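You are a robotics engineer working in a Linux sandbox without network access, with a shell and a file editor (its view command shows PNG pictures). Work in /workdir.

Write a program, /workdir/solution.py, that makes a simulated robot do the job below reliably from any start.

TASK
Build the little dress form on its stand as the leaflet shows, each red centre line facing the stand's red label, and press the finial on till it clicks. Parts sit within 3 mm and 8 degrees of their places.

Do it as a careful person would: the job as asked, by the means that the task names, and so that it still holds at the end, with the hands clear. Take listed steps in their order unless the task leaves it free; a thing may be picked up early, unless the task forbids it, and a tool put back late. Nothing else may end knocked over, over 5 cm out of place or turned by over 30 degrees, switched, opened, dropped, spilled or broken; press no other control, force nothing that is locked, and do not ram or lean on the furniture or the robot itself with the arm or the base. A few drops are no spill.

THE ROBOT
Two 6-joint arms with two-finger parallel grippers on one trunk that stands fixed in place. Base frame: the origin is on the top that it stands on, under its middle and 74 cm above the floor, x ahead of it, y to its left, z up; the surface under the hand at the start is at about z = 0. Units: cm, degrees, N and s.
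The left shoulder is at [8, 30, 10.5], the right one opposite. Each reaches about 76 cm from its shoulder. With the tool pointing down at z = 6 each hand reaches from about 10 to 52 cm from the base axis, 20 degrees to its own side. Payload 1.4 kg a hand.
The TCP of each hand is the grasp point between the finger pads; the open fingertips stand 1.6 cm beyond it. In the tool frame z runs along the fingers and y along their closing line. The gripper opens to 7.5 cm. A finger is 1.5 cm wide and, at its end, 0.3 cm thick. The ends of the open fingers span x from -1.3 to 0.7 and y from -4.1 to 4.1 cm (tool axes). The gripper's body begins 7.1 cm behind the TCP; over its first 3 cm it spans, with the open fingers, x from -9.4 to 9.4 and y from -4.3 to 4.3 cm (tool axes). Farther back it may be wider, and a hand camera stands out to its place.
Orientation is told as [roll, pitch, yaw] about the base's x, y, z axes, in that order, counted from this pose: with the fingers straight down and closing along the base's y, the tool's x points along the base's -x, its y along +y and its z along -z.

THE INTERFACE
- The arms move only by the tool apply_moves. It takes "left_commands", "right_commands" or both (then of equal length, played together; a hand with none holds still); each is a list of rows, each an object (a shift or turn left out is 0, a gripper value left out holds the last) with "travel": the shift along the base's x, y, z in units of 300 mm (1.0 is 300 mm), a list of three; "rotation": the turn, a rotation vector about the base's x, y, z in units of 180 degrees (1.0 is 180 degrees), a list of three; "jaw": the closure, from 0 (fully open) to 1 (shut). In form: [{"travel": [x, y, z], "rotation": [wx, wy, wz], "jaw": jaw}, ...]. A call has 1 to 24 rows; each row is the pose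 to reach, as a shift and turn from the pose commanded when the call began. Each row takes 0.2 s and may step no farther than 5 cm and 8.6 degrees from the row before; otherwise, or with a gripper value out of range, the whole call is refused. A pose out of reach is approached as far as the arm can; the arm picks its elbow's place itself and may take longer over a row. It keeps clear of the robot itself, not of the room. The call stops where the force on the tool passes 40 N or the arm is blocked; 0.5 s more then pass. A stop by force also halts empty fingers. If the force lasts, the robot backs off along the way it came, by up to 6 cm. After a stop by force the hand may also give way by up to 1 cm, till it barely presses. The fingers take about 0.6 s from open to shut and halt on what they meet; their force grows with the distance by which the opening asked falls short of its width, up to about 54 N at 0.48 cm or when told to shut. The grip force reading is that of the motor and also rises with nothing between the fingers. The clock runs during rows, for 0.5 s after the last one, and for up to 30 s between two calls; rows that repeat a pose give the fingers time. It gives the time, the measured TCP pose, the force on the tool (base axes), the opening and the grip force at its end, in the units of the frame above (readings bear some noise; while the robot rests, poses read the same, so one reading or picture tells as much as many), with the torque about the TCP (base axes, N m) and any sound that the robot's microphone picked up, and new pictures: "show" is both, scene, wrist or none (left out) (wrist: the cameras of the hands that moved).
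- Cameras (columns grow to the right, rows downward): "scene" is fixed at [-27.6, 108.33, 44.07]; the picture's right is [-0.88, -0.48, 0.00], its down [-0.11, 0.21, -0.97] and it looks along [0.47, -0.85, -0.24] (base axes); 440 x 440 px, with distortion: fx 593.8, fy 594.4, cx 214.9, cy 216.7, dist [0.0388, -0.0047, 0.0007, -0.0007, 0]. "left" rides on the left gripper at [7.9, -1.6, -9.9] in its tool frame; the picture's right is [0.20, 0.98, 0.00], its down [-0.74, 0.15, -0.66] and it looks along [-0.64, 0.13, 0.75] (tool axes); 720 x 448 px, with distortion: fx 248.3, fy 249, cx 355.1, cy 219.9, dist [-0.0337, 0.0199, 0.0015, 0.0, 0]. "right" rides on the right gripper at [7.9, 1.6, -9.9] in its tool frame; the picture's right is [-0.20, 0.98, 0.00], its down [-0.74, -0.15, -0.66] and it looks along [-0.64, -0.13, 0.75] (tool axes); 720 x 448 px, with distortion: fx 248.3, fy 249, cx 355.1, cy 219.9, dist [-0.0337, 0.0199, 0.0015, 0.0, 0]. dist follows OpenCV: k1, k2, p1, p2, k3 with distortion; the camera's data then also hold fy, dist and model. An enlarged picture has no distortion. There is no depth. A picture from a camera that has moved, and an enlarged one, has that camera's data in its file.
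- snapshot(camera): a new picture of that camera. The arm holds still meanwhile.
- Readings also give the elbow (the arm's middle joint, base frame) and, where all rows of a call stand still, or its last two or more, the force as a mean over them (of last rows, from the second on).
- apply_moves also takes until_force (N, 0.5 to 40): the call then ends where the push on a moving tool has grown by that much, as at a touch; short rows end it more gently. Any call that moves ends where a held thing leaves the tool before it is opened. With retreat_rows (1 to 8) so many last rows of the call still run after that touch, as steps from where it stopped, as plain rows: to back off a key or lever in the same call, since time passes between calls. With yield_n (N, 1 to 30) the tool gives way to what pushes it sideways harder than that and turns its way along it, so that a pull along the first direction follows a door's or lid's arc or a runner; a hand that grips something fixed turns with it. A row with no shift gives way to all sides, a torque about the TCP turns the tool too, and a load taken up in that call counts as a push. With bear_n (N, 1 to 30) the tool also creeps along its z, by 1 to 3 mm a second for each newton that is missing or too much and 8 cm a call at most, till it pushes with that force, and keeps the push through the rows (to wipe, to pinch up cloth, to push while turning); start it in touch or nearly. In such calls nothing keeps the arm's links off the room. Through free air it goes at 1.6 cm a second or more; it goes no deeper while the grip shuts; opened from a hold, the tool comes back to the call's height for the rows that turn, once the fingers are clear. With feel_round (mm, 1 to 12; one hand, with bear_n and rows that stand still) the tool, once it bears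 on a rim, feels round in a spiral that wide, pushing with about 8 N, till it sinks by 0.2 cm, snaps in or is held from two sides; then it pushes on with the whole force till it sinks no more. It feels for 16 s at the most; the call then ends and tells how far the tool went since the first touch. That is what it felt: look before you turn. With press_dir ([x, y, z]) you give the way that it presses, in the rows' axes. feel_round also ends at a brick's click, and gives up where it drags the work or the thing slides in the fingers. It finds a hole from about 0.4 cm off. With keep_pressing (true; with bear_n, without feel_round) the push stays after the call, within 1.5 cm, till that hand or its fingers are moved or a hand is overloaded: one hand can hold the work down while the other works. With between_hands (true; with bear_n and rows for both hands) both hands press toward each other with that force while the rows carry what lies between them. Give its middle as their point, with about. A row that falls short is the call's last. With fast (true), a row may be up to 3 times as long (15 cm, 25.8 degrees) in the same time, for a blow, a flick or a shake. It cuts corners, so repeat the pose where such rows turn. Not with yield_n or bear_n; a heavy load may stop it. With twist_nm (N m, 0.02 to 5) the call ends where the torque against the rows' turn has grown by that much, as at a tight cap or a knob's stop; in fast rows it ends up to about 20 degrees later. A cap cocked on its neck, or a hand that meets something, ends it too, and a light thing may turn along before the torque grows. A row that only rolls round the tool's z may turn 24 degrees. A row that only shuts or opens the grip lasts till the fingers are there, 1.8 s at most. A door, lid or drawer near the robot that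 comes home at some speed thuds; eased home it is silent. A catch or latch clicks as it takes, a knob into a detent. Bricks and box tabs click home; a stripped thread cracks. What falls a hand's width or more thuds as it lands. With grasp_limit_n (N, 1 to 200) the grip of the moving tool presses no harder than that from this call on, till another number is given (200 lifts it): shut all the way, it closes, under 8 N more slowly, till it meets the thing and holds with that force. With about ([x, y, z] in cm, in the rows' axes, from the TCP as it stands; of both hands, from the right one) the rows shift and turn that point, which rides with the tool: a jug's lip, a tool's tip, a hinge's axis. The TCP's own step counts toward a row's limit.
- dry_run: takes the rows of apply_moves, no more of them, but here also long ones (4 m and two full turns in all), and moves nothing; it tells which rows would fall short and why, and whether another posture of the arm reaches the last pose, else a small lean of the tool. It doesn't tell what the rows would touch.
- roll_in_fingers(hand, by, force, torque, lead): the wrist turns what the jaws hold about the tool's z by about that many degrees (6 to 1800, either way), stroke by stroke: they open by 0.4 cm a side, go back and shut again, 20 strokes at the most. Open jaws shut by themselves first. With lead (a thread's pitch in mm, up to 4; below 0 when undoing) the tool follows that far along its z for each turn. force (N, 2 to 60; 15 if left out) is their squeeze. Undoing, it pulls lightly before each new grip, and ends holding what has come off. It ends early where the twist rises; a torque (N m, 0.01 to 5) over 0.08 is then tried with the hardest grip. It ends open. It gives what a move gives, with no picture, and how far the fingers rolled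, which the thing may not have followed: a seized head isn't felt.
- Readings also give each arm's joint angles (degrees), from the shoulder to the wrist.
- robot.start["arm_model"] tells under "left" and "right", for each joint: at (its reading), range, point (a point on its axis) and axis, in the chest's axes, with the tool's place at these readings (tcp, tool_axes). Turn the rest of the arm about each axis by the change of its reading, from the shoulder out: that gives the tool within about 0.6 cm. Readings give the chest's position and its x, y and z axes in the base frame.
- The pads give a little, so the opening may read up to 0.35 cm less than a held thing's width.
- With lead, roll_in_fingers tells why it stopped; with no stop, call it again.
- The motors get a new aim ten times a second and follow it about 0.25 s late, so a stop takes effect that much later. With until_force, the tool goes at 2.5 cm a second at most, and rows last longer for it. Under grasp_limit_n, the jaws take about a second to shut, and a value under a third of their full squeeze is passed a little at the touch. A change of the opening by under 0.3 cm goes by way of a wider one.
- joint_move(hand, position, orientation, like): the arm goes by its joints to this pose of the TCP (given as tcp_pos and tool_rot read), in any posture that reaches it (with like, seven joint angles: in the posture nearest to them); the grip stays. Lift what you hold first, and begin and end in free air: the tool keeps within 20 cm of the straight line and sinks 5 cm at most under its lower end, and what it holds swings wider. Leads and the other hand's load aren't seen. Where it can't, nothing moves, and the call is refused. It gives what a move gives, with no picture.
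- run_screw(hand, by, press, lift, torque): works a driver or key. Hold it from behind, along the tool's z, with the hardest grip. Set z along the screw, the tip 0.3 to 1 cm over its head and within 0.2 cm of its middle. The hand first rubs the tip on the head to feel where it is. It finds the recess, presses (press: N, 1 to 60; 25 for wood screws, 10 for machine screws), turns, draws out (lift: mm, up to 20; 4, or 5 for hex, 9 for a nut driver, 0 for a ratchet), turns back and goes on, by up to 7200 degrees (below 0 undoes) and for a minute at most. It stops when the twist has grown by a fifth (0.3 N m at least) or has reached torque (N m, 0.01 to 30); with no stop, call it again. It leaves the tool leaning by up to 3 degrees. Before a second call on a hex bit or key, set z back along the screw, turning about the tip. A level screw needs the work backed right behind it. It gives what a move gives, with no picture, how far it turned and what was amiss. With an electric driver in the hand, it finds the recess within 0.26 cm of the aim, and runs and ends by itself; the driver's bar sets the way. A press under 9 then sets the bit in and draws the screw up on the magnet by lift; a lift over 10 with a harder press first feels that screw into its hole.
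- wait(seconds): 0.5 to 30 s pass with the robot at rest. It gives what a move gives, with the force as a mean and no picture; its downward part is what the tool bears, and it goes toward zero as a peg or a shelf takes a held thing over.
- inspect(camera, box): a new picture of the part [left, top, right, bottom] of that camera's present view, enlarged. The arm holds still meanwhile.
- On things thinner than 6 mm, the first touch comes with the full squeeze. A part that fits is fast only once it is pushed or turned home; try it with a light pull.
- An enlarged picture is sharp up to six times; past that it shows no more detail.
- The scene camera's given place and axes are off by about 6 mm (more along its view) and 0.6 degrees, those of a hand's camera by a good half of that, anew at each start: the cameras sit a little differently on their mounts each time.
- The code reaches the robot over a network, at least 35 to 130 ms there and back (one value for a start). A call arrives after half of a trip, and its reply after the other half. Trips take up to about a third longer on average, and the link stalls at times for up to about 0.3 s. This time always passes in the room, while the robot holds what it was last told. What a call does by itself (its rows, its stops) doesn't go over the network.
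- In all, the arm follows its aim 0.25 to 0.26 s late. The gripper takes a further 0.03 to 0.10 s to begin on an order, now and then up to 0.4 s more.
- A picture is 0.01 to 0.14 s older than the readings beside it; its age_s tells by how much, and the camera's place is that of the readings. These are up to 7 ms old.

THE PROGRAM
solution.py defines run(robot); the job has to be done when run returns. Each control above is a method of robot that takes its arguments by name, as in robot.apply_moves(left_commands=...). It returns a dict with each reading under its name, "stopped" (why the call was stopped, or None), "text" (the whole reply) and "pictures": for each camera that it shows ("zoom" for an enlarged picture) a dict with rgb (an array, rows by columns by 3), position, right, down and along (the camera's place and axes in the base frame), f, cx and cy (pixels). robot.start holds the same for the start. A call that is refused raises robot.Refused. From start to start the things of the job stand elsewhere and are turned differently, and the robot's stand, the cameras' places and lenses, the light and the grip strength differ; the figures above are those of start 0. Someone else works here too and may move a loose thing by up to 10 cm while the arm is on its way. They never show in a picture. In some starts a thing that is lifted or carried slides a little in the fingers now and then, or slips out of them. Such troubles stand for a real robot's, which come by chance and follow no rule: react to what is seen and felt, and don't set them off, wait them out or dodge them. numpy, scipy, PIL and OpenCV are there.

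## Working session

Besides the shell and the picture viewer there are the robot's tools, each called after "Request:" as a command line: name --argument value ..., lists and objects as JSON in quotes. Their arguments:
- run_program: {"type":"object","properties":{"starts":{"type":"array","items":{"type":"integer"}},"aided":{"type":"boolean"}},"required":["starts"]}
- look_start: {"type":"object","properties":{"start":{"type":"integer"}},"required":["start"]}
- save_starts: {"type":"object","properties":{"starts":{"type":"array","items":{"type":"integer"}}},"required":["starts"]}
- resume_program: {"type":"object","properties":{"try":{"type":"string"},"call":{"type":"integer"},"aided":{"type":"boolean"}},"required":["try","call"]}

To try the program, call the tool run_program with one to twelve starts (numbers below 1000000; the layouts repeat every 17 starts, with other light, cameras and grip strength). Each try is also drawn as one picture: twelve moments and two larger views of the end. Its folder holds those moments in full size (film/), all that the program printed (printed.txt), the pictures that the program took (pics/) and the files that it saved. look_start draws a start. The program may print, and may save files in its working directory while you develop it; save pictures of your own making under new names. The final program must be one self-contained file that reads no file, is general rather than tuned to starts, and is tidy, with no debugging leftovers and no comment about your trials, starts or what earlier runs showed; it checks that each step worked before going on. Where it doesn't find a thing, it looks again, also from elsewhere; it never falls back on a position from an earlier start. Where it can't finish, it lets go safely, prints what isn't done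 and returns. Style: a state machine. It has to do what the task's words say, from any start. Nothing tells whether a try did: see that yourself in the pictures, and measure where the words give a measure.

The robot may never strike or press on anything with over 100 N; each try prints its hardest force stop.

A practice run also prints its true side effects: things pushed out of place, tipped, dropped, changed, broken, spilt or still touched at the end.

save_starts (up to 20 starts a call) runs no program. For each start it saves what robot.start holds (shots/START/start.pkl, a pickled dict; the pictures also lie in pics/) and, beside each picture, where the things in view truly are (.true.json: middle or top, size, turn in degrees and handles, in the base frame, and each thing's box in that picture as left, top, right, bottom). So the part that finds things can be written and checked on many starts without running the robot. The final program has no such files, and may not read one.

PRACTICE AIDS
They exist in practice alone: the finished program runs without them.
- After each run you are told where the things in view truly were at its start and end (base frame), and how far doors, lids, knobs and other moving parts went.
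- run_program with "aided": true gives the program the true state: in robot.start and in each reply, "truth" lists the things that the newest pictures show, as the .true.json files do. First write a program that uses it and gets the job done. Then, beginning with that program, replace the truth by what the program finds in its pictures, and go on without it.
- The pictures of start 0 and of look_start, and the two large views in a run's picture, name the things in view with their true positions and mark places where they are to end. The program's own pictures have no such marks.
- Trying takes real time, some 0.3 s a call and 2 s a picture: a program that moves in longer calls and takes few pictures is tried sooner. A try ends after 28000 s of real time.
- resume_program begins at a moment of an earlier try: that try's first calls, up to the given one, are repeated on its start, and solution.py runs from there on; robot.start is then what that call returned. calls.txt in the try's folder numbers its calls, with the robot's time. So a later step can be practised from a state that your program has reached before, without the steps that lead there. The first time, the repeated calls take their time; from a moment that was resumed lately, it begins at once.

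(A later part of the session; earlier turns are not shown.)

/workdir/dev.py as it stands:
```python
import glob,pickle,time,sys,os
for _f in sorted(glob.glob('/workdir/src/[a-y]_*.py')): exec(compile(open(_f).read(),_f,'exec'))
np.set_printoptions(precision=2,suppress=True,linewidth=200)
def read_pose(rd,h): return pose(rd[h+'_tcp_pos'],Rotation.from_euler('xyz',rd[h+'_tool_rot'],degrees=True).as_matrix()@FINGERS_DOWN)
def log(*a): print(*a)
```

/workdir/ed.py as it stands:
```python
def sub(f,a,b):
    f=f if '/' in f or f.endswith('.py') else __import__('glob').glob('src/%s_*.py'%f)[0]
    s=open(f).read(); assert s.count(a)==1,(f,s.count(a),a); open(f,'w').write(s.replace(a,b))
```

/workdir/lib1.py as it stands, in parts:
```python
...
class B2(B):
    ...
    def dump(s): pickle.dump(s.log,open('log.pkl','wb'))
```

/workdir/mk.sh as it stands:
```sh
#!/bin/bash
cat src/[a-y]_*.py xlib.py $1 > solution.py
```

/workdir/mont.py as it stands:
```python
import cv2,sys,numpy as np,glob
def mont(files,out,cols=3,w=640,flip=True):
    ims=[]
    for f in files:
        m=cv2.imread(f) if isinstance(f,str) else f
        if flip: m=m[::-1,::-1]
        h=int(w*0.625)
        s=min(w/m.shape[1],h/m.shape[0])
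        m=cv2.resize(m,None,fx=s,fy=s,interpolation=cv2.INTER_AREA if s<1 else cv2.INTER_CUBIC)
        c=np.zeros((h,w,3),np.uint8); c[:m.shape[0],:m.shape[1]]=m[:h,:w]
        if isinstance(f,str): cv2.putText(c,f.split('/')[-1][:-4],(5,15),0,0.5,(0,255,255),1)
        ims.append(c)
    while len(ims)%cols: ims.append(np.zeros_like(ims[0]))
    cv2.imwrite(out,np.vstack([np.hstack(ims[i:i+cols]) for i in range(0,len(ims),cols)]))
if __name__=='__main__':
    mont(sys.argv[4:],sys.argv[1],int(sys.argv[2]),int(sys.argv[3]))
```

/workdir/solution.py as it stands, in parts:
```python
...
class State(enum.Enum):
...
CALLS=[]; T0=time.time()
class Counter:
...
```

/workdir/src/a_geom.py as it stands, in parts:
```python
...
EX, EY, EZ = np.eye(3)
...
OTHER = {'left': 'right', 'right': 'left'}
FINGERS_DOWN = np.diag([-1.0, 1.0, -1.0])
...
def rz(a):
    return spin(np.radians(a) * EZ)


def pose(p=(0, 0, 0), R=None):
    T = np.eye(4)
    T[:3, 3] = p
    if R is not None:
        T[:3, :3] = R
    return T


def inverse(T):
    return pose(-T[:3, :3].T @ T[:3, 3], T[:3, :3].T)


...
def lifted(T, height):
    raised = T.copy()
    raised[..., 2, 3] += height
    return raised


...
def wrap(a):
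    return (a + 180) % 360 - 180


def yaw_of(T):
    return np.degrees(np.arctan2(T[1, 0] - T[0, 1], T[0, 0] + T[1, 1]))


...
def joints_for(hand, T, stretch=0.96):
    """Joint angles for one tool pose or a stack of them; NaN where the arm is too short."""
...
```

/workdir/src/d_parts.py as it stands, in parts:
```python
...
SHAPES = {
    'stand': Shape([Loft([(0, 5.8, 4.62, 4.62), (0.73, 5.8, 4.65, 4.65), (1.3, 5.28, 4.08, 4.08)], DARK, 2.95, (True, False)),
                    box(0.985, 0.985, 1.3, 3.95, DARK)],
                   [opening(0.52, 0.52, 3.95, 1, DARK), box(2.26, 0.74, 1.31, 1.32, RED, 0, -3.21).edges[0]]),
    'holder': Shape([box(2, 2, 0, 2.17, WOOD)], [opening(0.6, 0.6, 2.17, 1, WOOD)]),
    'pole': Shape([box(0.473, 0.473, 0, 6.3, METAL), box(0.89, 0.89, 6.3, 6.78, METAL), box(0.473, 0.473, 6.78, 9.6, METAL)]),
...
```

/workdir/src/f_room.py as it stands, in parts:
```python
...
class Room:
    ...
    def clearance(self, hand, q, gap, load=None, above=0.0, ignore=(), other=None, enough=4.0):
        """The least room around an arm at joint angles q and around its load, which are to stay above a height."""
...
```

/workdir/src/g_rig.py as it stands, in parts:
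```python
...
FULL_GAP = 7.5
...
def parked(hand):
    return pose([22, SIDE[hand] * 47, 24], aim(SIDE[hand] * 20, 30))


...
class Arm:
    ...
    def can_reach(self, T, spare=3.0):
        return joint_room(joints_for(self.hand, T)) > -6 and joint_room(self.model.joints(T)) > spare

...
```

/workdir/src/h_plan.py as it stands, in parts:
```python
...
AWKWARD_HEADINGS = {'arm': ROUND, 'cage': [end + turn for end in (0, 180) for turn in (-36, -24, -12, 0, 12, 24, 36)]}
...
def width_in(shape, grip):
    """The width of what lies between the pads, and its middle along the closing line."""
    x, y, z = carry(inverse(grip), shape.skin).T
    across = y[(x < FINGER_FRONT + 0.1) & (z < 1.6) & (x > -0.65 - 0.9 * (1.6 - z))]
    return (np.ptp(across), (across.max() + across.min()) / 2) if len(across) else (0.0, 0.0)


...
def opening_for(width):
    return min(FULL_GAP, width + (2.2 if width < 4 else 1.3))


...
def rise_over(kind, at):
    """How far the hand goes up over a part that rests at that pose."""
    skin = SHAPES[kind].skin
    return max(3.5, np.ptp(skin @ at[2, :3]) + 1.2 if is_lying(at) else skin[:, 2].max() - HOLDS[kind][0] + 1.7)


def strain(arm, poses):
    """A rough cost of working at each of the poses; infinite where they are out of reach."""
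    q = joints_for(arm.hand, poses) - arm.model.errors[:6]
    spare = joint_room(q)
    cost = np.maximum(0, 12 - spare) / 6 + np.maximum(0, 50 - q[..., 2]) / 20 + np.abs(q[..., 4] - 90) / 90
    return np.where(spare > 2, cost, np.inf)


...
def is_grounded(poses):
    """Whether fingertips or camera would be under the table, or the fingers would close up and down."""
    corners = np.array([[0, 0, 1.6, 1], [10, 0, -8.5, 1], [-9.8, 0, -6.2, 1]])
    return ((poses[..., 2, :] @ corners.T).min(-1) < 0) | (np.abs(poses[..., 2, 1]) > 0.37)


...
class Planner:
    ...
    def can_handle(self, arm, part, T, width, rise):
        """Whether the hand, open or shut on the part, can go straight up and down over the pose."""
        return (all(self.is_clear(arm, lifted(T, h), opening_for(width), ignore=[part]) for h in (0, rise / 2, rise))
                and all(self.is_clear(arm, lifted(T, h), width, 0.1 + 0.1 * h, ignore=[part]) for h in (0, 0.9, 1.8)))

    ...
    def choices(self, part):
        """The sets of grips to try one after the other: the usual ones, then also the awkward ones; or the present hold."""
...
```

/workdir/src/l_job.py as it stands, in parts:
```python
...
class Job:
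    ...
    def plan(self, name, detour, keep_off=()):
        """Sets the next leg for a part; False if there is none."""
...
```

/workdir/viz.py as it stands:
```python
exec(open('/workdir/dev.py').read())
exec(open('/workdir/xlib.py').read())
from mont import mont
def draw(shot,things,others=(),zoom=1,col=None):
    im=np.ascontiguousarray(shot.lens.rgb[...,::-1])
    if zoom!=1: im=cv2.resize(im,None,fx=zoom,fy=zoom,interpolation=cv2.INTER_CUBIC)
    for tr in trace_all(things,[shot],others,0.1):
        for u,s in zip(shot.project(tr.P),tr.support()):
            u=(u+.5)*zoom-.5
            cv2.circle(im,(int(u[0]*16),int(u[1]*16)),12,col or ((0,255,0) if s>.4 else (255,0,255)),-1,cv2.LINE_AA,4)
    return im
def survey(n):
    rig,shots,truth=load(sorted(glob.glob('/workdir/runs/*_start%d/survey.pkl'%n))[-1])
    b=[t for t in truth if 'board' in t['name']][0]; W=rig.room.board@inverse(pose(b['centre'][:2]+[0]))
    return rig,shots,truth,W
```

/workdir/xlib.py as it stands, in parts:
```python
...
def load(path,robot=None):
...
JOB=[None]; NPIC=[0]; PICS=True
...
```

View /workdir/runs/019_start20/film.png

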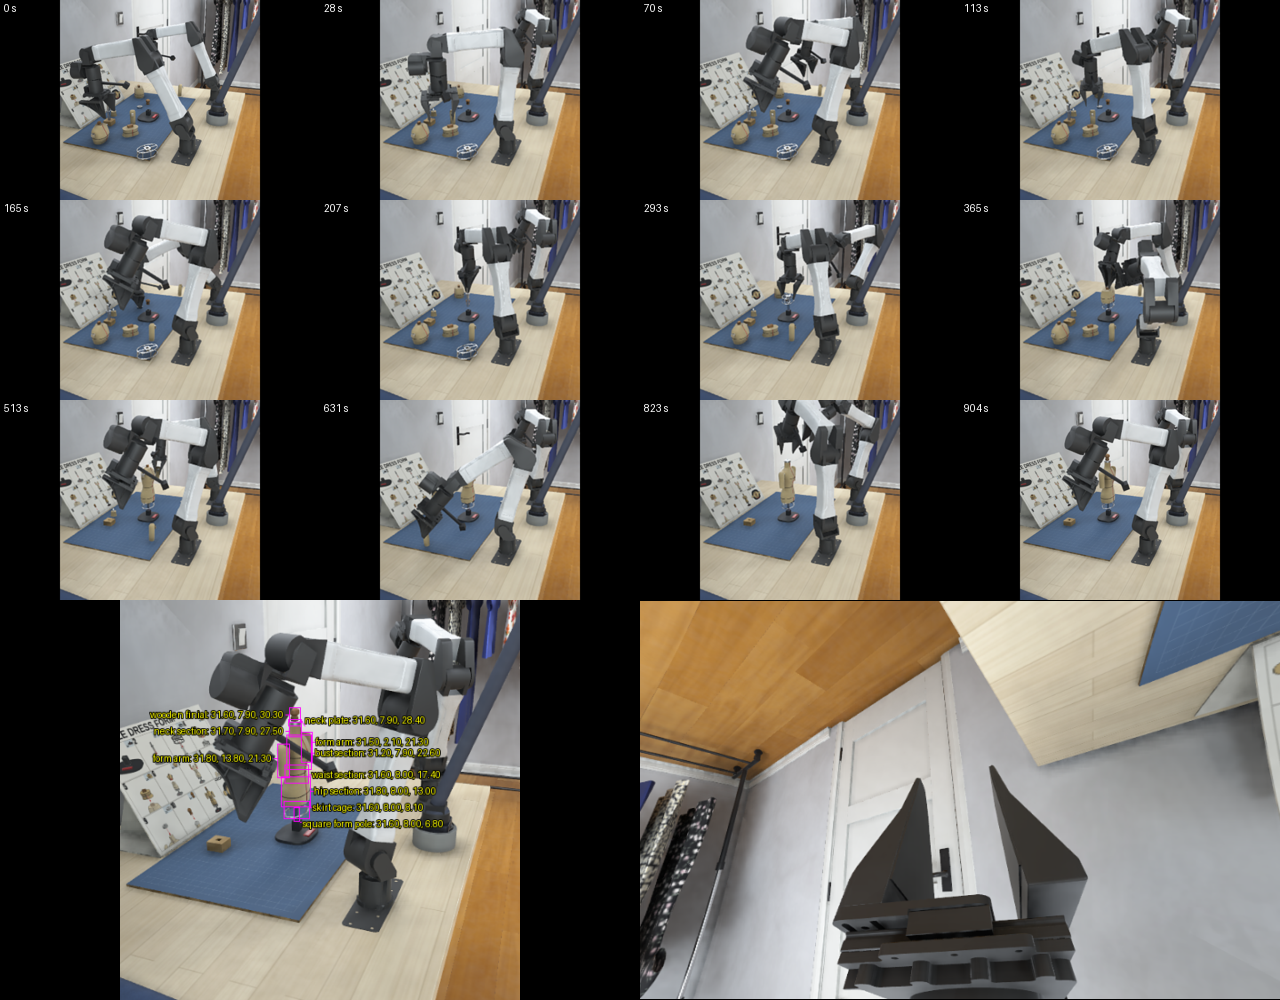

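```bash
cd /workdir; cat > brief.sh <<'E'
#!/bin/bash
grep -E "found|plan |TROUBLE|stopped|extra|check |SEARCH|no viewpoint|Not done|built|Traceback|Error|== (RECOVER|WITHDRAW)" $1/printed.txt | cut -c1-${2:-175}
E
chmod +x brief.sh; ./brief.sh runs/019_start20; echo; ./brief.sh runs/020_start22 | head -60
```

```text
   found stand stand [31.55  7.52  0.68] yaw -89.2 lean 0.4 TRUE d[0.02 0.01 0.05] yaw -90 tilt 0 (own yaw -90)
   found holder holder [45.46 20.66  0.64] yaw 90.2 lean 0.7
   found hip hip [ 49.57 -19.09   0.64] yaw 122.3 lean 1.1 TRUE d[0.1  0.02 0.03] yaw 121 tilt 0 (own yaw 122)
   found bust bust [40.84 35.34  0.59] yaw -88.1 lean 0.9 TRUE d[ 0.04  0.01 -0.01] yaw -89 tilt 0 (own yaw -89)
   found waist waist [31.82 26.03  0.59] yaw -128.2 lean 0.2 TRUE d[-0.    0.02 -0.01] yaw -129 tilt 0 (own yaw -129)
   found pole pole [45.49 20.68  0.57] yaw 3.0 lean 0.6 TRUE d[ 0.01  0.01 -0.03] yaw -90 tilt 0 (own yaw 3)
   found first arm arm [35.4  16.64  0.63] yaw -65.0 lean 0.6 TRUE d[-0.02  0.01  0.03] yaw -65 tilt 0 (own yaw -65)
   found second arm arm [ 27.55 -30.17   0.01] yaw 29.0 lean 0.6 TRUE d[-0.01  0.02  0.01] yaw 24 tilt 0 (own yaw 29)
   found neck neck [48.75 11.35  0.59] yaw 14.5 lean 0.4 TRUE d[ 0.03 -0.01  0.02] yaw 19 tilt 0 (own yaw 14)
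   found finial finial [39.09 -8.68  0.64] yaw 7.4 lean 0.2 TRUE d[0.01 0.02 0.05] yaw 45 tilt 0 (own yaw 7)
   found plate plate [41.16 -2.58  0.6 ] yaw 8.5 lean 0.8 TRUE d[0.02 0.02 0.  ] yaw -103 tilt 0 (own yaw 8)
   found cage cage [18.39 38.58  0.67] yaw 54.4 lean 0.5 TRUE d[0.02 0.06 0.07] yaw 54 tilt 0 (own yaw 54)
   plan second arm -inf left grip yaw 0 tilt 10 w 2.7 stage [21.38 27.44  0.6 ] yaw 60.0 lean 0.0
   plan plate -inf right grip yaw 30 tilt 10 w 3.0 stage [ 21.76 -17.56   0.6 ] yaw 0.0 lean 0.0
   plan pole 4 left grip yaw 0 tilt 10 w 0.9 FINAL [31.56  7.53  2.07] yaw -89.2 lean 0.4
   check pole [ 0.01 -0.02  1.36] pole [31.6   7.57  2.  ] yaw -88.6 lean 0.3 TRUE d[ 0.04  0.06 -0.  ] yaw -178 tilt 0 (own yaw -89)
   plan cage 4 left grip yaw 0 tilt 5 w 5.4 FINAL [31.59  7.59  6.6 ] yaw -88.6 lean 0.3
   check cage [0.03 0.04 0.3 ] cage [31.64  7.55  6.63] yaw -87.8 lean 0.3 TRUE d[0.09 0.03 0.03] yaw -88 tilt 0 (own yaw -88)
   plan hip 4 right grip yaw 180 tilt 35 w 1.2 FINAL [31.6   7.57  9.57] yaw -88.0 lean 0.1
   check hip [ 0.18 -0.    1.06] hip [31.65  7.57  9.52] yaw -90.2 lean 0.0 TRUE d[ 0.07  0.05 -0.08] yaw -91 tilt 0 (own yaw -91)
   plan waist 4 left grip yaw 90 tilt 30 w 2.4 FINAL [31.65  7.58 15.15] yaw -90.2 lean 0.0
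   check waist [0.05 0.01 0.11] waist [31.69  7.57 15.13] yaw -90.4 lean 0.1 TRUE d[ 0.11  0.04 -0.07] yaw -91 tilt 0 (own yaw -91)
   plan bust 4 left grip yaw 90 tilt 50 w 1.3 FINAL [31.69  7.57 18.35] yaw -90.4 lean 0.1
   check bust [0.04 0.03 0.56] bust [31.7   7.58 18.33] yaw -91.3 lean 0.4 TRUE d[ 0.11  0.14 -0.07] yaw -92 tilt 0 (own yaw -92)
   plan first arm 4 right grip yaw 0 tilt 5 w 2.7 stage [ 41.8  -22.39   0.6 ] yaw -100.0 lean 0.0
   plan first arm 99 right grip yaw 180 tilt 40 w 2.7 FINAL [31.56  1.21 17.66] yaw -91.3 lean 0.4
   check first arm [0.08 0.09 5.12] arm [31.46  1.5  17.62] yaw -93.2 lean 5.2 TRUE d[ 0.06 -0.02  0.04] yaw -92 tilt 5 (own yaw -94)
   plan second arm 4 left grip yaw 180 tilt 0 w 2.7 stage [36.29 37.57  0.6 ] yaw 180.0 lean 0.0
   plan second arm 99 left grip yaw -167 tilt 40 w 2.6 FINAL [31.77 13.78 17.74] yaw 88.5 lean 0.4
   check second arm [0.06 0.09 4.24] arm [31.73 13.53 17.69] yaw 89.5 lean 4.1 TRUE d[0.03 0.02 0.01] yaw 89 tilt 4 (own yaw 89)
   plan neck 4 left grip yaw 75 tilt 10 w 2.6 stage [31.33 32.52  0.6 ] yaw -40.0 lean 0.0
   plan neck 99 left grip yaw 45 tilt 40 w 2.6 FINAL [31.61  7.54 25.58] yaw -91.1 lean 0.2
   check neck [0.04 0.   0.45] neck [31.65  7.55 25.54] yaw -91.5 lean 0.3 TRUE d[ 0.09  0.12 -0.03] yaw -92 tilt 0 (own yaw -92)
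   plan plate 4 left grip yaw -75 tilt 40 w 3.0 FINAL [31.63  7.55 27.94] yaw 28.5 lean 0.3
   check plate [0.05 0.01 0.15] plate [31.58  7.49 27.94] yaw -91.7 lean 0.4 TRUE d[ 0.04  0.07 -0.06] yaw -84 tilt 0 (own yaw -92)
   plan finial 4 right grip yaw 30 tilt 50 w 2.2 FINAL [31.62  7.52 28.72] yaw 28.3 lean 0.4
   [646] extra {'heard': 'snap'}
   check finial [0.01 0.1  0.4 ] finial [31.63  7.47 28.78] yaw -91.8 lean 0.3 TRUE d[ 0.08  0.04 -0.01] yaw 66 tilt 0 (own yaw -92)
   check first arm [0.03 0.08 4.7 ] arm [31.45  1.65 17.68] yaw -91.3 lean 4.6 TRUE d[-0.04  0.06 -0.01] yaw -92 tilt 5 (own yaw -92)
   check second arm [0.08 0.07 4.51] arm [31.72 13.39 17.68] yaw 88.4 lean 4.3 TRUE d[ 0.05  0.   -0.01] yaw 88 tilt 5 (own yaw 88)
== WITHDRAW finial call 662 clock 899.8 real 1238 cpu 69
The form is built and the finial has clicked.

   found stand stand [ 31.87 -11.8    0.71] yaw -90.6 lean 0.4 TRUE d[0.   0.02 0.08] yaw -90 tilt 0 (own yaw -90)
   found holder holder [45.98  1.11  0.63] yaw 89.9 lean 0.7
   found hip hip [ 23.47 -27.61   0.57] yaw -59.8 lean 0.6 TRUE d[-0.01  0.02 -0.03] yaw -59 tilt 0 (own yaw -60)
   found bust bust [47.17 -7.83  0.58] yaw -139.3 lean 0.4 TRUE d[ 0.02  0.05 -0.01] yaw -139 tilt 0 (own yaw -139)
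   found waist waist [21.2  11.23  0.57] yaw -121.0 lean 0.1 TRUE d[-0.01  0.   -0.03] yaw -121 tilt 0 (own yaw -121)
   found cage cage [42.75 21.08  0.64] yaw 89.5 lean 0.3 TRUE d[0.01 0.04 0.04] yaw 90 tilt 0 (own yaw 90)
   found pole pole [45.99  1.11  0.52] yaw -1.7 lean 0.3 TRUE d[ 0.03 -0.02 -0.08] yaw -90 tilt 0 (own yaw -1)
   found first arm arm [28.36 25.19  0.04] yaw 31.4 lean 0.4 TRUE d[0.   0.   0.04] yaw 32 tilt 0 (own yaw 32)
   found neck neck [31.53 -0.54  0.6 ] yaw -102.5 lean 0.6 TRUE d[ 0.   -0.01  0.03] yaw -102 tilt 0 (own yaw -102)
   found finial finial [24.39 -9.87  0.66] yaw 7.0 lean 0.0 TRUE d[0.   0.01 0.07] yaw -177 tilt 0 (own yaw 7)
   found plate plate [23.95 -0.46  0.6 ] yaw 0.3 lean 0.6 TRUE d[0.01 0.01 0.  ] yaw -32 tilt 0 (own yaw 1)
   found second arm arm [ 15.47 -16.79   1.11] yaw 167.1 lean 90.5 TRUE d[0.02 0.07 0.05] yaw 87 tilt 91 (own yaw 167)
   plan neck -inf left grip yaw 30 tilt 25 w 2.7 stage [32.02 18.19  0.6 ] yaw -60.0 lean 0.0
   plan plate -inf right grip yaw -15 tilt 20 w 3.0 stage [ 46.73 -41.88   0.6 ] yaw 0.0 lean 0.0
   plan finial -inf right grip yaw 60 tilt 5 w 2.2 stage [ 46.8  -26.88   0.6 ] yaw -40.0 lean 0.0
   plan pole 4 left grip yaw 0 tilt 30 w 0.9 FINAL [ 31.87 -11.79   2.1 ] yaw -90.6 lean 0.4
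TROUBLE Trouble('the pole does not go in')
== RECOVER pole call 191 clock 275.4 real 324 cpu 35
   plan pole 4 left grip yaw 2 tilt 30 w 0.9 FINAL [ 32.03 -11.73   1.99] yaw -90.0 lean 0.2
   check pole [ 0.08 -0.    1.07] pole [ 32.05 -11.65   1.98] yaw -90.5 lean 0.5 TRUE d[ 0.14  0.13 -0.02] yaw 180 tilt 0 (own yaw -90)
   plan cage 4 left grip yaw 180 tilt 35 w 5.4 FINAL [ 32.02 -11.68   6.58] yaw 89.5 lean 0.5
   check cage [0.04 0.02 0.74] cage [ 31.96 -11.72   6.65] yaw -90.7 lean 0.3 TRUE d[0.08 0.09 0.05] yaw 90 tilt 0 (own yaw -90)
   plan hip 4 left grip yaw 0 tilt 50 w 1.1 FINAL [ 31.92 -11.75   9.61] yaw -91.3 lean 0.1
   check hip [0.06 0.03 0.97] hip [ 31.89 -11.86   9.58] yaw -90.4 lean 0.1 TRUE d[-0.02  0.05 -0.02] yaw -90 tilt 0 (own yaw -90)
   plan waist 4 right grip yaw 180 tilt 45 w 1.2 FINAL [ 31.89 -11.86  15.21] yaw -90.4 lean 0.1
   check waist [ 0.02 -0.02  0.41] waist [ 31.95 -11.8   15.16] yaw -90.0 lean 0.0 TRUE d[ 0.04  0.01 -0.04] yaw -90 tilt 0 (own yaw -90)
   plan bust 4 left grip yaw 90 tilt 40 w 1.3 stage [31.97  8.19  0.6 ] yaw -100.0 lean 0.0
   plan bust 99 right grip yaw 90 tilt 45 w 1.3 FINAL [ 31.95 -11.8   18.38] yaw -90.0 lean 0.0
   check bust [0.05 0.01 0.46] bust [ 31.99 -11.9   18.35] yaw -89.7 lean 0.1 TRUE d[ 0.09 -0.09 -0.04] yaw -89 tilt 0 (own yaw -89)
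   plan first arm 4 None
TROUBLE Trouble('there is no way to take the first arm')
== RECOVER bust call 450 clock 578.5 real 889 cpu 60
   plan first arm 4 None
TROUBLE Trouble('there is no way to take the first arm')
== RECOVER bust call 451 clock 581.2 real 891 cpu 61
   plan first arm 4 None
TROUBLE Trouble('there is no way to take the first arm')
== RECOVER bust call 452 clock 583.2 real 894 cpu 61
   plan first arm 4 None
TROUBLE Trouble('there is no way to take the first arm')
== RECOVER bust call 453 clock 585.1 real 896 cpu 62
   plan first arm 4 None
TROUBLE Trouble('there is no way to take the first arm')
== RECOVER bust call 454 clock 587.1 real 899 cpu 63
   plan first arm 4 None
TROUBLE Trouble('there is no way to take the first arm')
== RECOVER bust call 455 clock 589.0 real 901 cpu 64
   plan first arm 4 None
TROUBLE Trouble('there is no way to take the first arm')
== RECOVER bust call 456 clock 590.8 real 903 cpu 65
   plan first arm 4 None
TROUBLE Trouble('there is no way to take the first arm')
== RECOVER bust call 457 clock 592.6 real 906 cpu 66
== WITHDRAW bust call 458 clock 594.5 real 907 cpu 66
Not done: first arm, second arm, neck, plate, finial not in place (there is no way to take the first arm).
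```

```bash
cd /workdir; ls runs/019_start20 runs/019_start20/film | grep -v -E "^fit_|^state_" | head -40; cat start0/pics/000_scene.json | head -c 1500; python3 - <<'E'
import pickle
C=pickle.load(open('runs/019_start20/calls.pkl','rb'))
for c in C[::-1]:
    if c[3].get('truth'):
        for t in c[3]['truth']: print(t)
        break
E
```

```text
runs/019_start20:
calls.pkl
calls.txt
film
film.png
finder_0040.pkl
pics
printed.txt
solution.py

runs/019_start20/film:
00_0s.png
01_28s.png
02_70s.png
03_113s.png
04_165s.png
05_207s.png
06_293s.png
07_365s.png
08_513s.png
09_631s.png
10_823s.png
11_904s.png
{"position": [-27.6, 108.33, 44.07], "right": [-0.876, -0.4824, 0.0], "down": [-0.1144, 0.2077, -0.9715], "along": [0.4686, -0.851, -0.2371], "f": 593.8, "cx": 214.9, "cy": 216.7, "fy": 594.4, "dist": [0.0388, -0.0047, 0.0007, -0.0007, 0], "model": "radial", "age_s": 0.096}{'name': 'square form pole', 'centre': [31.6, 8.0, 6.8], 'size': [1.8, 1.8, 9.6], 'yaw': 180.0, 'tilt': 0, 'foot_top_z': [2.0, 11.6]}
{'name': 'skirt cage', 'centre': [31.6, 8.0, 8.1], 'size': [8.8, 5.6, 3.1], 'yaw': -90.0, 'tilt': 0, 'foot_top_z': [6.5, 9.6]}
{'name': 'hip section', 'centre': [31.8, 8.0, 13.0], 'size': [9.0, 5.7, 6.8], 'yaw': -91.0, 'tilt': 0, 'foot_top_z': [9.6, 16.4]}
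{'name': 'waist section', 'centre': [31.6, 8.0, 17.4], 'size': [7.3, 4.8, 4.4], 'yaw': -91.0, 'tilt': 0, 'foot_top_z': [15.2, 19.6]}
{'name': 'bust section', 'centre': [31.2, 7.9, 22.6], 'size': [10.2, 5.8, 8.4], 'yaw': -92.0, 'tilt': 0, 'foot_top_z': [18.4, 26.8]}
{'name': 'neck section', 'centre': [31.7, 7.9, 27.5], 'size': [3.3, 2.8, 3.9], 'yaw': -92.0, 'tilt': 0, 'foot_top_z': [25.6, 29.4]}
{'name': 'form arm', 'centre': [31.5, 2.1, 21.3], 'size': [3.0, 2.7, 7.2], 'yaw': -92.0, 'tilt': 5, 'foot_top_z': [17.6, 25.0]}
{'name': 'form arm', 'centre': [31.8, 13.8, 21.3], 'size': [3.0, 2.7, 7.2], 'yaw': 88.0, 'tilt': 5, 'foot_top_z': [17.6, 25.0]}
{'name': 'neck plate', 'centre': [31.6, 7.9, 28.4], 'size': [3.0, 3.0, 0.8], 'yaw': -84.0, 'tilt': 0, 'foot_top_z': [28.0, 28.8]}
{'name': 'wooden finial', 'centre': [31.6, 7.9, 30.3], 'size': [2.3, 2.3, 3.0], 'yaw': 66.0, 'tilt': 0, 'foot_top_z': [28.8, 31.8]}
```

View /workdir/start0/pics/000_scene.png

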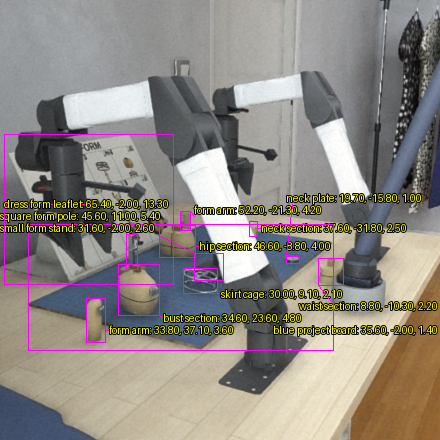

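```bash
cd /workdir; cat > t32.py <<'E'
exec(open('viz.py').read())
job=load('runs/020_start22/state_0450_CHOOSE.pkl'); P=job.planner
part=job.parts['first arm']; print(part.pose)
poses,widths,dislike=P.choices(part)[0]; print(len(poses))
f=lambda g:(int(round(yaw_of(poses[g]@pose(R=FINGERS_DOWN)))),int(round(np.degrees(np.arctan2(np.hypot(*poses[g][:2,2])*np.sign(-poses[g][2,0]) ,-poses[g][2,2])))))
rise=rise_over('arm',part.pose)
for arm in job.rig.arms.values():
    work=part.pose@poses
    e=np.where(is_grounded(work),np.inf,np.maximum(strain(arm,work),strain(arm,lifted(work,rise))))
    print(arm.hand,np.isfinite(e).sum())
    for g in np.nonzero(np.isfinite(e))[0]:
        T=work[g]
        print(f(g),'w %.1f'%widths[g],T[:3,3],'e %.1f'%e[g],[round(float(job.room.clearance(arm.hand,joints_for(arm.hand,lifted(T,h)),opening_for(widths[g]),other=P.parked[OTHER[arm.hand]],ignore=[part])),2) for h in (0,rise/2,rise)],arm.can_reach(T),P.can_handle(arm,part,T,widths[g],rise))
E
python3 t32.py
```

```text
[[  0.01   0.01  -1.    15.47]
 [  0.23  -0.97  -0.01 -16.79]
 [ -0.97  -0.23  -0.01   1.11]
 [  0.     0.     0.     1.  ]]
117
left 18
(15, 50) w 2.6 [ 10.77 -16.78   2.2 ] e 1.2 [-3.09, -2.85, -2.49] True False
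(15, 55) w 2.6 [ 10.85 -16.77   2.24] e 1.0 [-2.19, -1.82, -1.4] True False
(15, 60) w 2.6 [ 10.94 -16.77   2.28] e 0.8 [-1.16, -0.74, -0.5] True False
(15, 65) w 2.6 [ 11.04 -16.77   2.3 ] e 0.6 [-0.33, -0.97, -1.61] True False
(15, 70) w 2.6 [ 11.15 -16.77   2.31] e 0.5 [-1.3, -2.08, -2.53] True False
(15, 75) w 2.6 [ 11.26 -16.75   2.31] e 0.5 [-2.17, -2.93, -3.45] True False
(15, 80) w 2.5 [ 11.39 -16.76   2.29] e 0.5 [-2.85, -3.48, -4.03] True False
(15, 85) w 2.5 [ 11.52 -16.76   2.26] e 0.5 [-3.14, -3.63, -4.14] True False
(15, 90) w 2.5 [ 11.66 -16.76   2.22] e 0.6 [-2.98, -3.34, -3.76] True False
(30, 50) w 2.6 [ 10.77 -16.55   2.17] e 0.5 [-1.91, -1.38, -0.93] True False
(30, 55) w 2.6 [ 10.85 -16.54   2.21] e 0.5 [-1.21, -0.74, -0.43] True False
(30, 60) w 2.6 [ 10.94 -16.53   2.25] e 0.4 [-0.44, 0.14, 0.41] True False
(30, 65) w 2.5 [ 11.04 -16.52   2.27] e 0.3 [0.27, 1.05, 1.21] True False
(30, 70) w 2.5 [ 11.15 -16.52   2.28] e 0.3 [0.27, 1.29, 0.58] True False
(30, 75) w 2.5 [ 11.26 -16.52   2.28] e 0.2 [0.27, 0.89, 0.18] True False
(30, 80) w 2.5 [ 11.39 -16.53   2.26] e 0.2 [0.27, 0.62, 0.03] True False
(30, 85) w 2.5 [ 11.52 -16.53   2.24] e 0.1 [0.27, 0.63, 0.14] True False
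(30, 90) w 2.5 [ 11.66 -16.54   2.2 ] e 0.0 [0.25, 0.92, 0.51] True False
right 30
(0, 50) w 2.7 [ 10.77 -17.07   2.17] e 0.4 [-2.87, -2.25, -0.88] True False
(0, 55) w 2.7 [ 10.85 -17.08   2.21] e 0.4 [-2.87, -2.17, -0.57] True False
(0, 60) w 2.7 [ 10.94 -17.09   2.25] e 0.4 [-2.71, -1.87, -0.35] True False
(0, 50) w 2.7 [ 10.77 -17.07   2.17] e 0.4 [-2.87, -2.25, -0.88] True False
(0, 55) w 2.7 [ 10.85 -17.08   2.21] e 0.4 [-2.87, -2.17, -0.57] True False
(0, 60) w 2.7 [ 10.94 -17.09   2.25] e 0.4 [-2.71, -1.87, -0.35] True False
(0, 65) w 2.7 [ 11.04 -17.09   2.27] e 0.3 [-2.64, -1.7, -0.13] True False
(0, 70) w 2.7 [ 11.15 -17.09   2.28] e 0.3 [-2.66, -1.42, 0.08] True False
(0, 75) w 2.7 [ 11.27 -17.09   2.28] e 0.2 [-2.38, -1.36, 0.09] True False
(0, 80) w 2.6 [ 11.39 -17.09   2.26] e 0.2 [-2.3, -1.21, 0.01] True False
(0, 85) w 2.6 [ 11.52 -17.08   2.23] e 0.1 [-2.03, -1.04, 0.0] True False
(0, 90) w 2.6 [ 11.66 -17.07   2.19] e 0.0 [-1.71, -0.79, -0.0] True False
(15, 50) w 2.6 [ 10.77 -16.78   2.2 ] e 0.4 [-2.39, -1.81, -0.06] True False
(15, 55) w 2.6 [ 10.85 -16.77   2.24] e 0.3 [-2.09, -1.44, 0.24] True False
(15, 60) w 2.6 [ 10.94 -16.77   2.28] e 0.3 [-2.08, -1.17, 0.46] True False
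(15, 65) w 2.6 [ 11.04 -16.77   2.3 ] e 0.3 [-2.05, -1.13, 0.64] True False
(15, 70) w 2.6 [ 11.15 -16.77   2.31] e 0.2 [-1.68, -1.05, 0.75] True False
(15, 75) w 2.6 [ 11.26 -16.75   2.31] e 0.2 [-1.66, -0.85, 0.88] True False
(15, 80) w 2.5 [ 11.39 -16.76   2.29] e 0.1 [-1.34, -0.64, 1.01] True False
(15, 85) w 2.5 [ 11.52 -16.76   2.26] e 0.1 [-1.31, -0.43, 1.14] True False
(15, 90) w 2.5 [ 11.66 -16.76   2.22] e 0.0 [-1.3, -0.2, 1.27] True False
(30, 50) w 2.6 [ 10.77 -16.55   2.17] e 0.3 [-1.9, -1.09, 0.68] True False
(30, 55) w 2.6 [ 10.85 -16.54   2.21] e 0.3 [-1.82, -0.94, 0.98] True False
(30, 60) w 2.6 [ 10.94 -16.53   2.25] e 0.3 [-1.66, -0.78, 1.15] True False
(30, 65) w 2.5 [ 11.04 -16.52   2.27] e 0.2 [-1.19, -0.56, 1.26] True False
(30, 70) w 2.5 [ 11.15 -16.52   2.28] e 0.2 [-1.03, -0.35, 1.39] True False
(30, 75) w 2.5 [ 11.26 -16.52   2.28] e 0.1 [-0.79, -0.14, 1.51] True False
(30, 80) w 2.5 [ 11.39 -16.53   2.26] e 0.1 [-0.7, 0.07, 1.62] True False
(30, 85) w 2.5 [ 11.52 -16.53   2.24] e 0.1 [-0.57, 0.28, 1.66] True False
(30, 90) w 2.5 [ 11.66 -16.54   2.2 ] e 0.1 [-0.43, 0.44, 1.7] True False
```

```bash
cd /workdir; python3 - <<'E'
from ed import sub
sub('h','''            width, middle = width_in(SHAPES[kind], at)
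            askew = (kind in AWKWARD_HEADINGS) * min(3, (wrap(2 * heading) / (70 if awkward and kind == 'arm' else 30)) ** 2)
            found.append((at @ pose(middle * EY), width, abs(tilt - 10) / 40 + askew))
''','''            askew = (kind in AWKWARD_HEADINGS) * min(3, (wrap(2 * heading) / (70 if awkward and kind == 'arm' else 30)) ** 2)
            for T in [at] + [at @ pose(R=rz(180))] * (tilt > 60):
                width, middle = width_in(SHAPES[kind], T)
                if width < FULL_GAP - 0.7:
                    found.append((T @ pose(middle * EY), width, abs(tilt - 10) / 40 + askew))
''')
E
cat > t32.py <<'E'
exec(open('viz.py').read())
job=load('runs/020_start22/state_0450_CHOOSE.pkl'); P=job.planner; JOB[0]=job
part=job.parts['first arm']
T=pose([35.6,-12,0])@inverse(job.room.board)@part.pose; pickle.dump({5:T},open('lying.pkl','wb'))
t=time.time(); job.plan('first arm',4); print(job.leg.grip, part.pose@job.leg.grip,time.time()-t)
E
python3 t32.py; python3 t25.py 5
```

```text
   plan first arm 4 right grip yaw -165 tilt 80 w 2.5 stage [ 28.47 -33.62   1.77] yaw -132.9 lean 90.5
[[ 0.17  0.26  0.95 -1.18]
 [ 0.04 -0.97  0.25 -0.31]
 [ 0.98  0.   -0.17  4.07]
 [ 0.    0.    0.    1.  ]] [[ -0.98  -0.01   0.18  11.39]
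 [ -0.01   1.    -0.03 -16.77]
 [ -0.18  -0.03  -0.98   2.29]
 [  0.     0.     0.     1.  ]] 1.7766308784484863
--- layout 5
   neck -inf left grip yaw 30 tilt 25 w 2.7 stage [31.6 18.   0.6] yaw -60.0 lean 0.0 1.7
   plate -inf right grip yaw 0 tilt 20 w 3.0 stage [ 46.6 -32.    0.6] yaw 0.0 lean 0.0 2.3
   finial -inf right grip yaw -90 tilt 10 w 2.3 stage [ 26.6 -42.    0.6] yaw 60.0 lean 0.0 3.5
   pole 4 left grip yaw 90 tilt 30 w 0.9 FINAL [ 31.6  -12.     1.99] yaw 180.0 lean 0.0 4.1
   cage 4 left grip yaw 180 tilt 35 w 5.4 FINAL [ 31.6  -12.     6.59] yaw 90.0 lean 0.0 6.4
   hip 4 left grip yaw 0 tilt 50 w 1.1 FINAL [ 31.6  -12.     9.57] yaw -90.0 lean 0.0 8.7
   waist 4 right grip yaw 180 tilt 50 w 1.2 FINAL [ 31.6 -12.   15.2] yaw -90.0 lean 0.0 10.8
   bust 4 left grip yaw 90 tilt 40 w 1.3 stage [36.6  8.   0.6] yaw -100.0 lean 0.0 15.7
   bust 99 right grip yaw 90 tilt 50 w 1.3 FINAL [ 31.6  -12.    18.42] yaw -90.0 lean 0.0 17.0
   first arm 4 right grip yaw -165 tilt 80 w 2.5 stage [24.95  9.34  1.77] yaw -172.6 lean 90.5 21.4
   first arm 99 left grip yaw 0 tilt 60 w 2.7 stage [21.6 13.   0.6] yaw -100.0 lean 0.0 23.4
   first arm 99 right grip yaw 167 tilt 60 w 2.6 FINAL [ 31.6  -18.37  17.79] yaw -90.0 lean 0.0 25.5
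   second arm 4 left grip yaw 0 tilt 5 w 2.7 stage [21.6 13.   0.6] yaw 60.0 lean 0.0 31.0
   second arm 99 left grip yaw 180 tilt 40 w 2.7 FINAL [31.6  -5.63 17.79] yaw 90.0 lean 0.0 32.7
   neck 4 right grip yaw 120 tilt 40 w 2.7 FINAL [ 31.6  -12.    25.67] yaw -90.0 lean 0.0 34.9
   plate 4 right grip yaw 0 tilt 45 w 3.0 FINAL [ 31.6  -12.    28.08] yaw 30.0 lean 0.0 36.6
   finial 4 right grip yaw -90 tilt 45 w 2.3 FINAL [ 31.6  -12.    28.88] yaw 120.0 lean 0.0 40.3
The form is built and the finial has clicked.
   legs 18 clock 554 calls 367 cpu 43
```

```bash
cd /workdir; grep -n "load(" e5.py e6.py | head; sed -n 445,455p runs/020_start22/calls.txt | cut -c1-150; python3 - <<'E'
from ed import sub
sub('l','''    def run(self):
        state = State.SURVEY
''','''    def run(self, state=State.SURVEY):
''')
E
cat > res.sh <<'E'
#!/bin/bash
# res.sh state.pkl : solution.py that goes on from a saved state
cat > /tmp/e_res.py <<F
def run(robot):
    path='/workdir/$1'; n,state=os.path.basename(path)[6:-4].split('_',1)
    robot=Counter(robot,int(n)); job=load(path,robot); job.rig.readings.update(robot.start)
    $2
    try: job.run(State[state])
    finally: pickle.dump(CALLS,open('calls.pkl','wb'))
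F
./mk.sh /tmp/e_res.py
E
chmod +x res.sh; ./res.sh runs/020_start22/state_0450_CHOOSE.pkl pass; tail -8 solution.py
```

```text
445 574.8 s apply_moves
446 576.1 s apply_moves
447 577.5 s apply_moves
448 578.5 s wait
449 578.6 s inspect
450 578.7 s inspect
451 581.2 s wait
452 583.2 s wait
453 585.1 s wait
454 587.1 s wait
455 589.0 s wait
            cv2.imwrite('fit_%04d_%s.jpg'%(n,kind),np.hstack([overlay(z,trial,others) for z in shots[:3]]),[cv2.IMWRITE_JPEG_QUALITY,80])
    else: print(tag,*map(fmt,a))
def run(robot):
    path='/workdir/runs/020_start22/state_0450_CHOOSE.pkl'; n,state=os.path.basename(path)[6:-4].split('_',1)
    robot=Counter(robot,int(n)); job=load(path,robot); job.rig.readings.update(robot.start)
    pass
    try: job.run(State[state])
    finally: pickle.dump(CALLS,open('calls.pkl','wb'))
```

Request:
resume_program --try "020_start22" --call 450 --aided true

```text
start 22: the program ran to its end; ended at 1028 s after 329 calls; force stops 0; side effects: none; picture: runs/021_start22/film.png
truly, at the start (base frame, cm): square form pole middle [45.6, 1.0, 5.4], turned -90.0 degrees; skirt cage middle [42.3, 20.9, 2.1], turned 90.0 degrees; hip section middle [23.4, -27.8, 4.0], turned -59.0 degrees; waist section middle [20.8, 11.0, 2.8], turned -121.0 degrees; bust section middle [46.6, -7.7, 4.8], turned -139.0 degrees; neck section middle [31.2, -0.7, 2.5], turned -102.0 degrees; form arm middle [11.6, -17.2, 1.4], turned 87.0 degrees; form arm middle [27.6, 24.8, 3.6], turned 32.0 degrees; neck plate middle [23.6, -0.7, 1.0], turned -32.0 degrees; wooden finial middle [24.1, -10.1, 2.1], turned -177.0 degrees; blue project board middle [35.6, -12.0, 1.4], turned -90.0 degrees; small form stand middle [31.6, -12.0,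 2.6], turned -90.0 degrees; dress form leaflet middle [65.8, -11.4, 13.3], turned -89.0 degrees
truly, at the end (base frame, cm): square form pole middle [31.6, -12.0, 6.8], turned -180.0 degrees; skirt cage middle [31.7, -12.0, 8.1], turned 90.0 degrees; hip section middle [31.9, -12.0, 13.0], turned -90.0 degrees; waist section middle [31.7, -12.0, 17.4], turned -90.0 degrees; bust section middle [31.4, -12.0, 22.6], turned -89.0 degrees; neck section middle [31.8, -12.0, 27.5], turned -90.0 degrees; form arm middle [31.8, -17.9, 21.3], turned -89.0 degrees; form arm middle [31.7, -6.1, 21.3], turned 91.0 degrees; neck plate middle [31.8, -12.0, 28.4], turned 14.0 degrees; wooden finial middle [31.8, -12.0, 30.3], turned 161.0 degrees; small form stand middle [31.6, -12.0, 2.6], turned -90.0 degrees; blue project board middle [35.6, -12.0, 1.4], turned -90.0 degrees
w -40.0 lean 0.0 TRUE d[0.05 0.06 0.02] yaw 136 tilt 0 (own yaw -40)
   at [-0.06 -0.06 -0.15] [-0.8 -0.6 -1.2]
   gap 2.11 2.3078157578531058
== PRESENT finial call 734 clock 964.8 real 1263 cpu 45
      refit 0.96 #744 finial [ 32.15 -12.02  31.61] yaw -14.7 lean 1.0 TRUE d[-0.05  0.    0.02] yaw 161 tilt 1 (own yaw -14)
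   measure [0.26 2.88 0.84] base 0.64 [0.1 0.9 0.1]
   slid 0.10 0.7
== LINE_UP finial call 744 clock 981.4 real 1292 cpu 48
   settle [-0.06 -0.05  1.07] [-0.3  0.8  0.9]
   settle [0.07 0.01 0.97] [-0.6  0.4  1.3]
   settle [-0.    0.11  1.01] [0.9 1.  3.4]
      refit 0.98 #752 finial [ 31.96 -11.74  29.67] yaw -14.6 lean 0.4 TRUE d[-0.02 -0.04  0.08] yaw 161 tilt 0 (own yaw -14)
   measure [0.12 0.95 0.19] base 0.71 [-0.8  0.8  0. ]
   slid 0.02 0.1
== ENTER finial call 753 clock 988.6 real 1304 cpu 48
   push 0.32 [-0.08 -0.12  0.4 ] [0.9 0.2 2.1]
      refit 0.98 #757 finial [ 31.93 -11.96  29.09] yaw -14.7 lean 0.3 TRUE d[ 0.05 -0.05 -0.  ] yaw 161 tilt 0 (own yaw -14)
   measure [0.04 0.38 0.07] base 0.70 [ 1.2 -0.2 -0.1]
   slid 0.07 0.2
== PRESS finial call 757 clock 991.5 real 1313 cpu 48
   push 0.22 [0.01 0.1  0.24] [1.4 1.1 1.5]
   push 0.05 [ 0.   -0.04  0.21] [-0.2  0.3  0.1]
   push -0.20 [0.02 0.08 0.17] [ 0.6 -0.5  1.6]
   [761] extra {'heard': 'snap'}
   push -0.20 [0.14 0.15 0.09] [ 0.4 -0.3  2. ]
== RELEASE finial call 761 clock 996.6 real 1325 cpu 48
   eased [0.14 0.14 0.09] [-1.3  0.8  1.2]
== CHECK finial call 765 clock 1001.4 real 1333 cpu 49
      refit 0.91 #767 finial [ 32.03 -11.9   28.8 ] yaw -89.7 lean 0.2 TRUE d[-0.04 -0.09  0.01] yaw 161 tilt 0 (own yaw -89)
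   check finial [0.03 0.11 0.43] finial [ 32.03 -11.9   28.8 ] yaw -89.7 lean 0.2 TRUE d[-0.04 -0.09  0.01] yaw 161 tilt 0 (own yaw -89)
== CHOOSE finial call 767 clock 1001.4 real 1335 cpu 49
== AUDIT finial call 767 clock 1001.4 real 1335 cpu 49
      refit 0.87 #773 arm [ 31.96 -17.71  17.7 ] yaw -88.4 lean 4.4 TRUE d[-0.03  0.06  0.02] yaw -89 tilt 5 (own yaw -88)
   check first arm [0.05 0.08 4.56] arm [ 31.96 -17.71  17.7 ] yaw -88.4 lean 4.4 TRUE d[-0.03  0.06  0.02] yaw -89 tilt 5 (own yaw -88)
      refit 0.85 #778 arm [32.   -5.93 17.63] yaw 90.9 lean 3.9 TRUE d[ 0.07 -0.11 -0.05] yaw 91 tilt 5 (own yaw 91)
   check second arm [0.17 0.04 3.8 ] arm [32.   -5.93 17.63] yaw 90.9 lean 3.9 TRUE d[ 0.07 -0.11 -0.05] yaw 91 tilt 5 (own yaw 91)
== WITHDRAW finial call 778 clock 1022.9 real 1367 cpu 51
The form is built and the finial has clicked.
```

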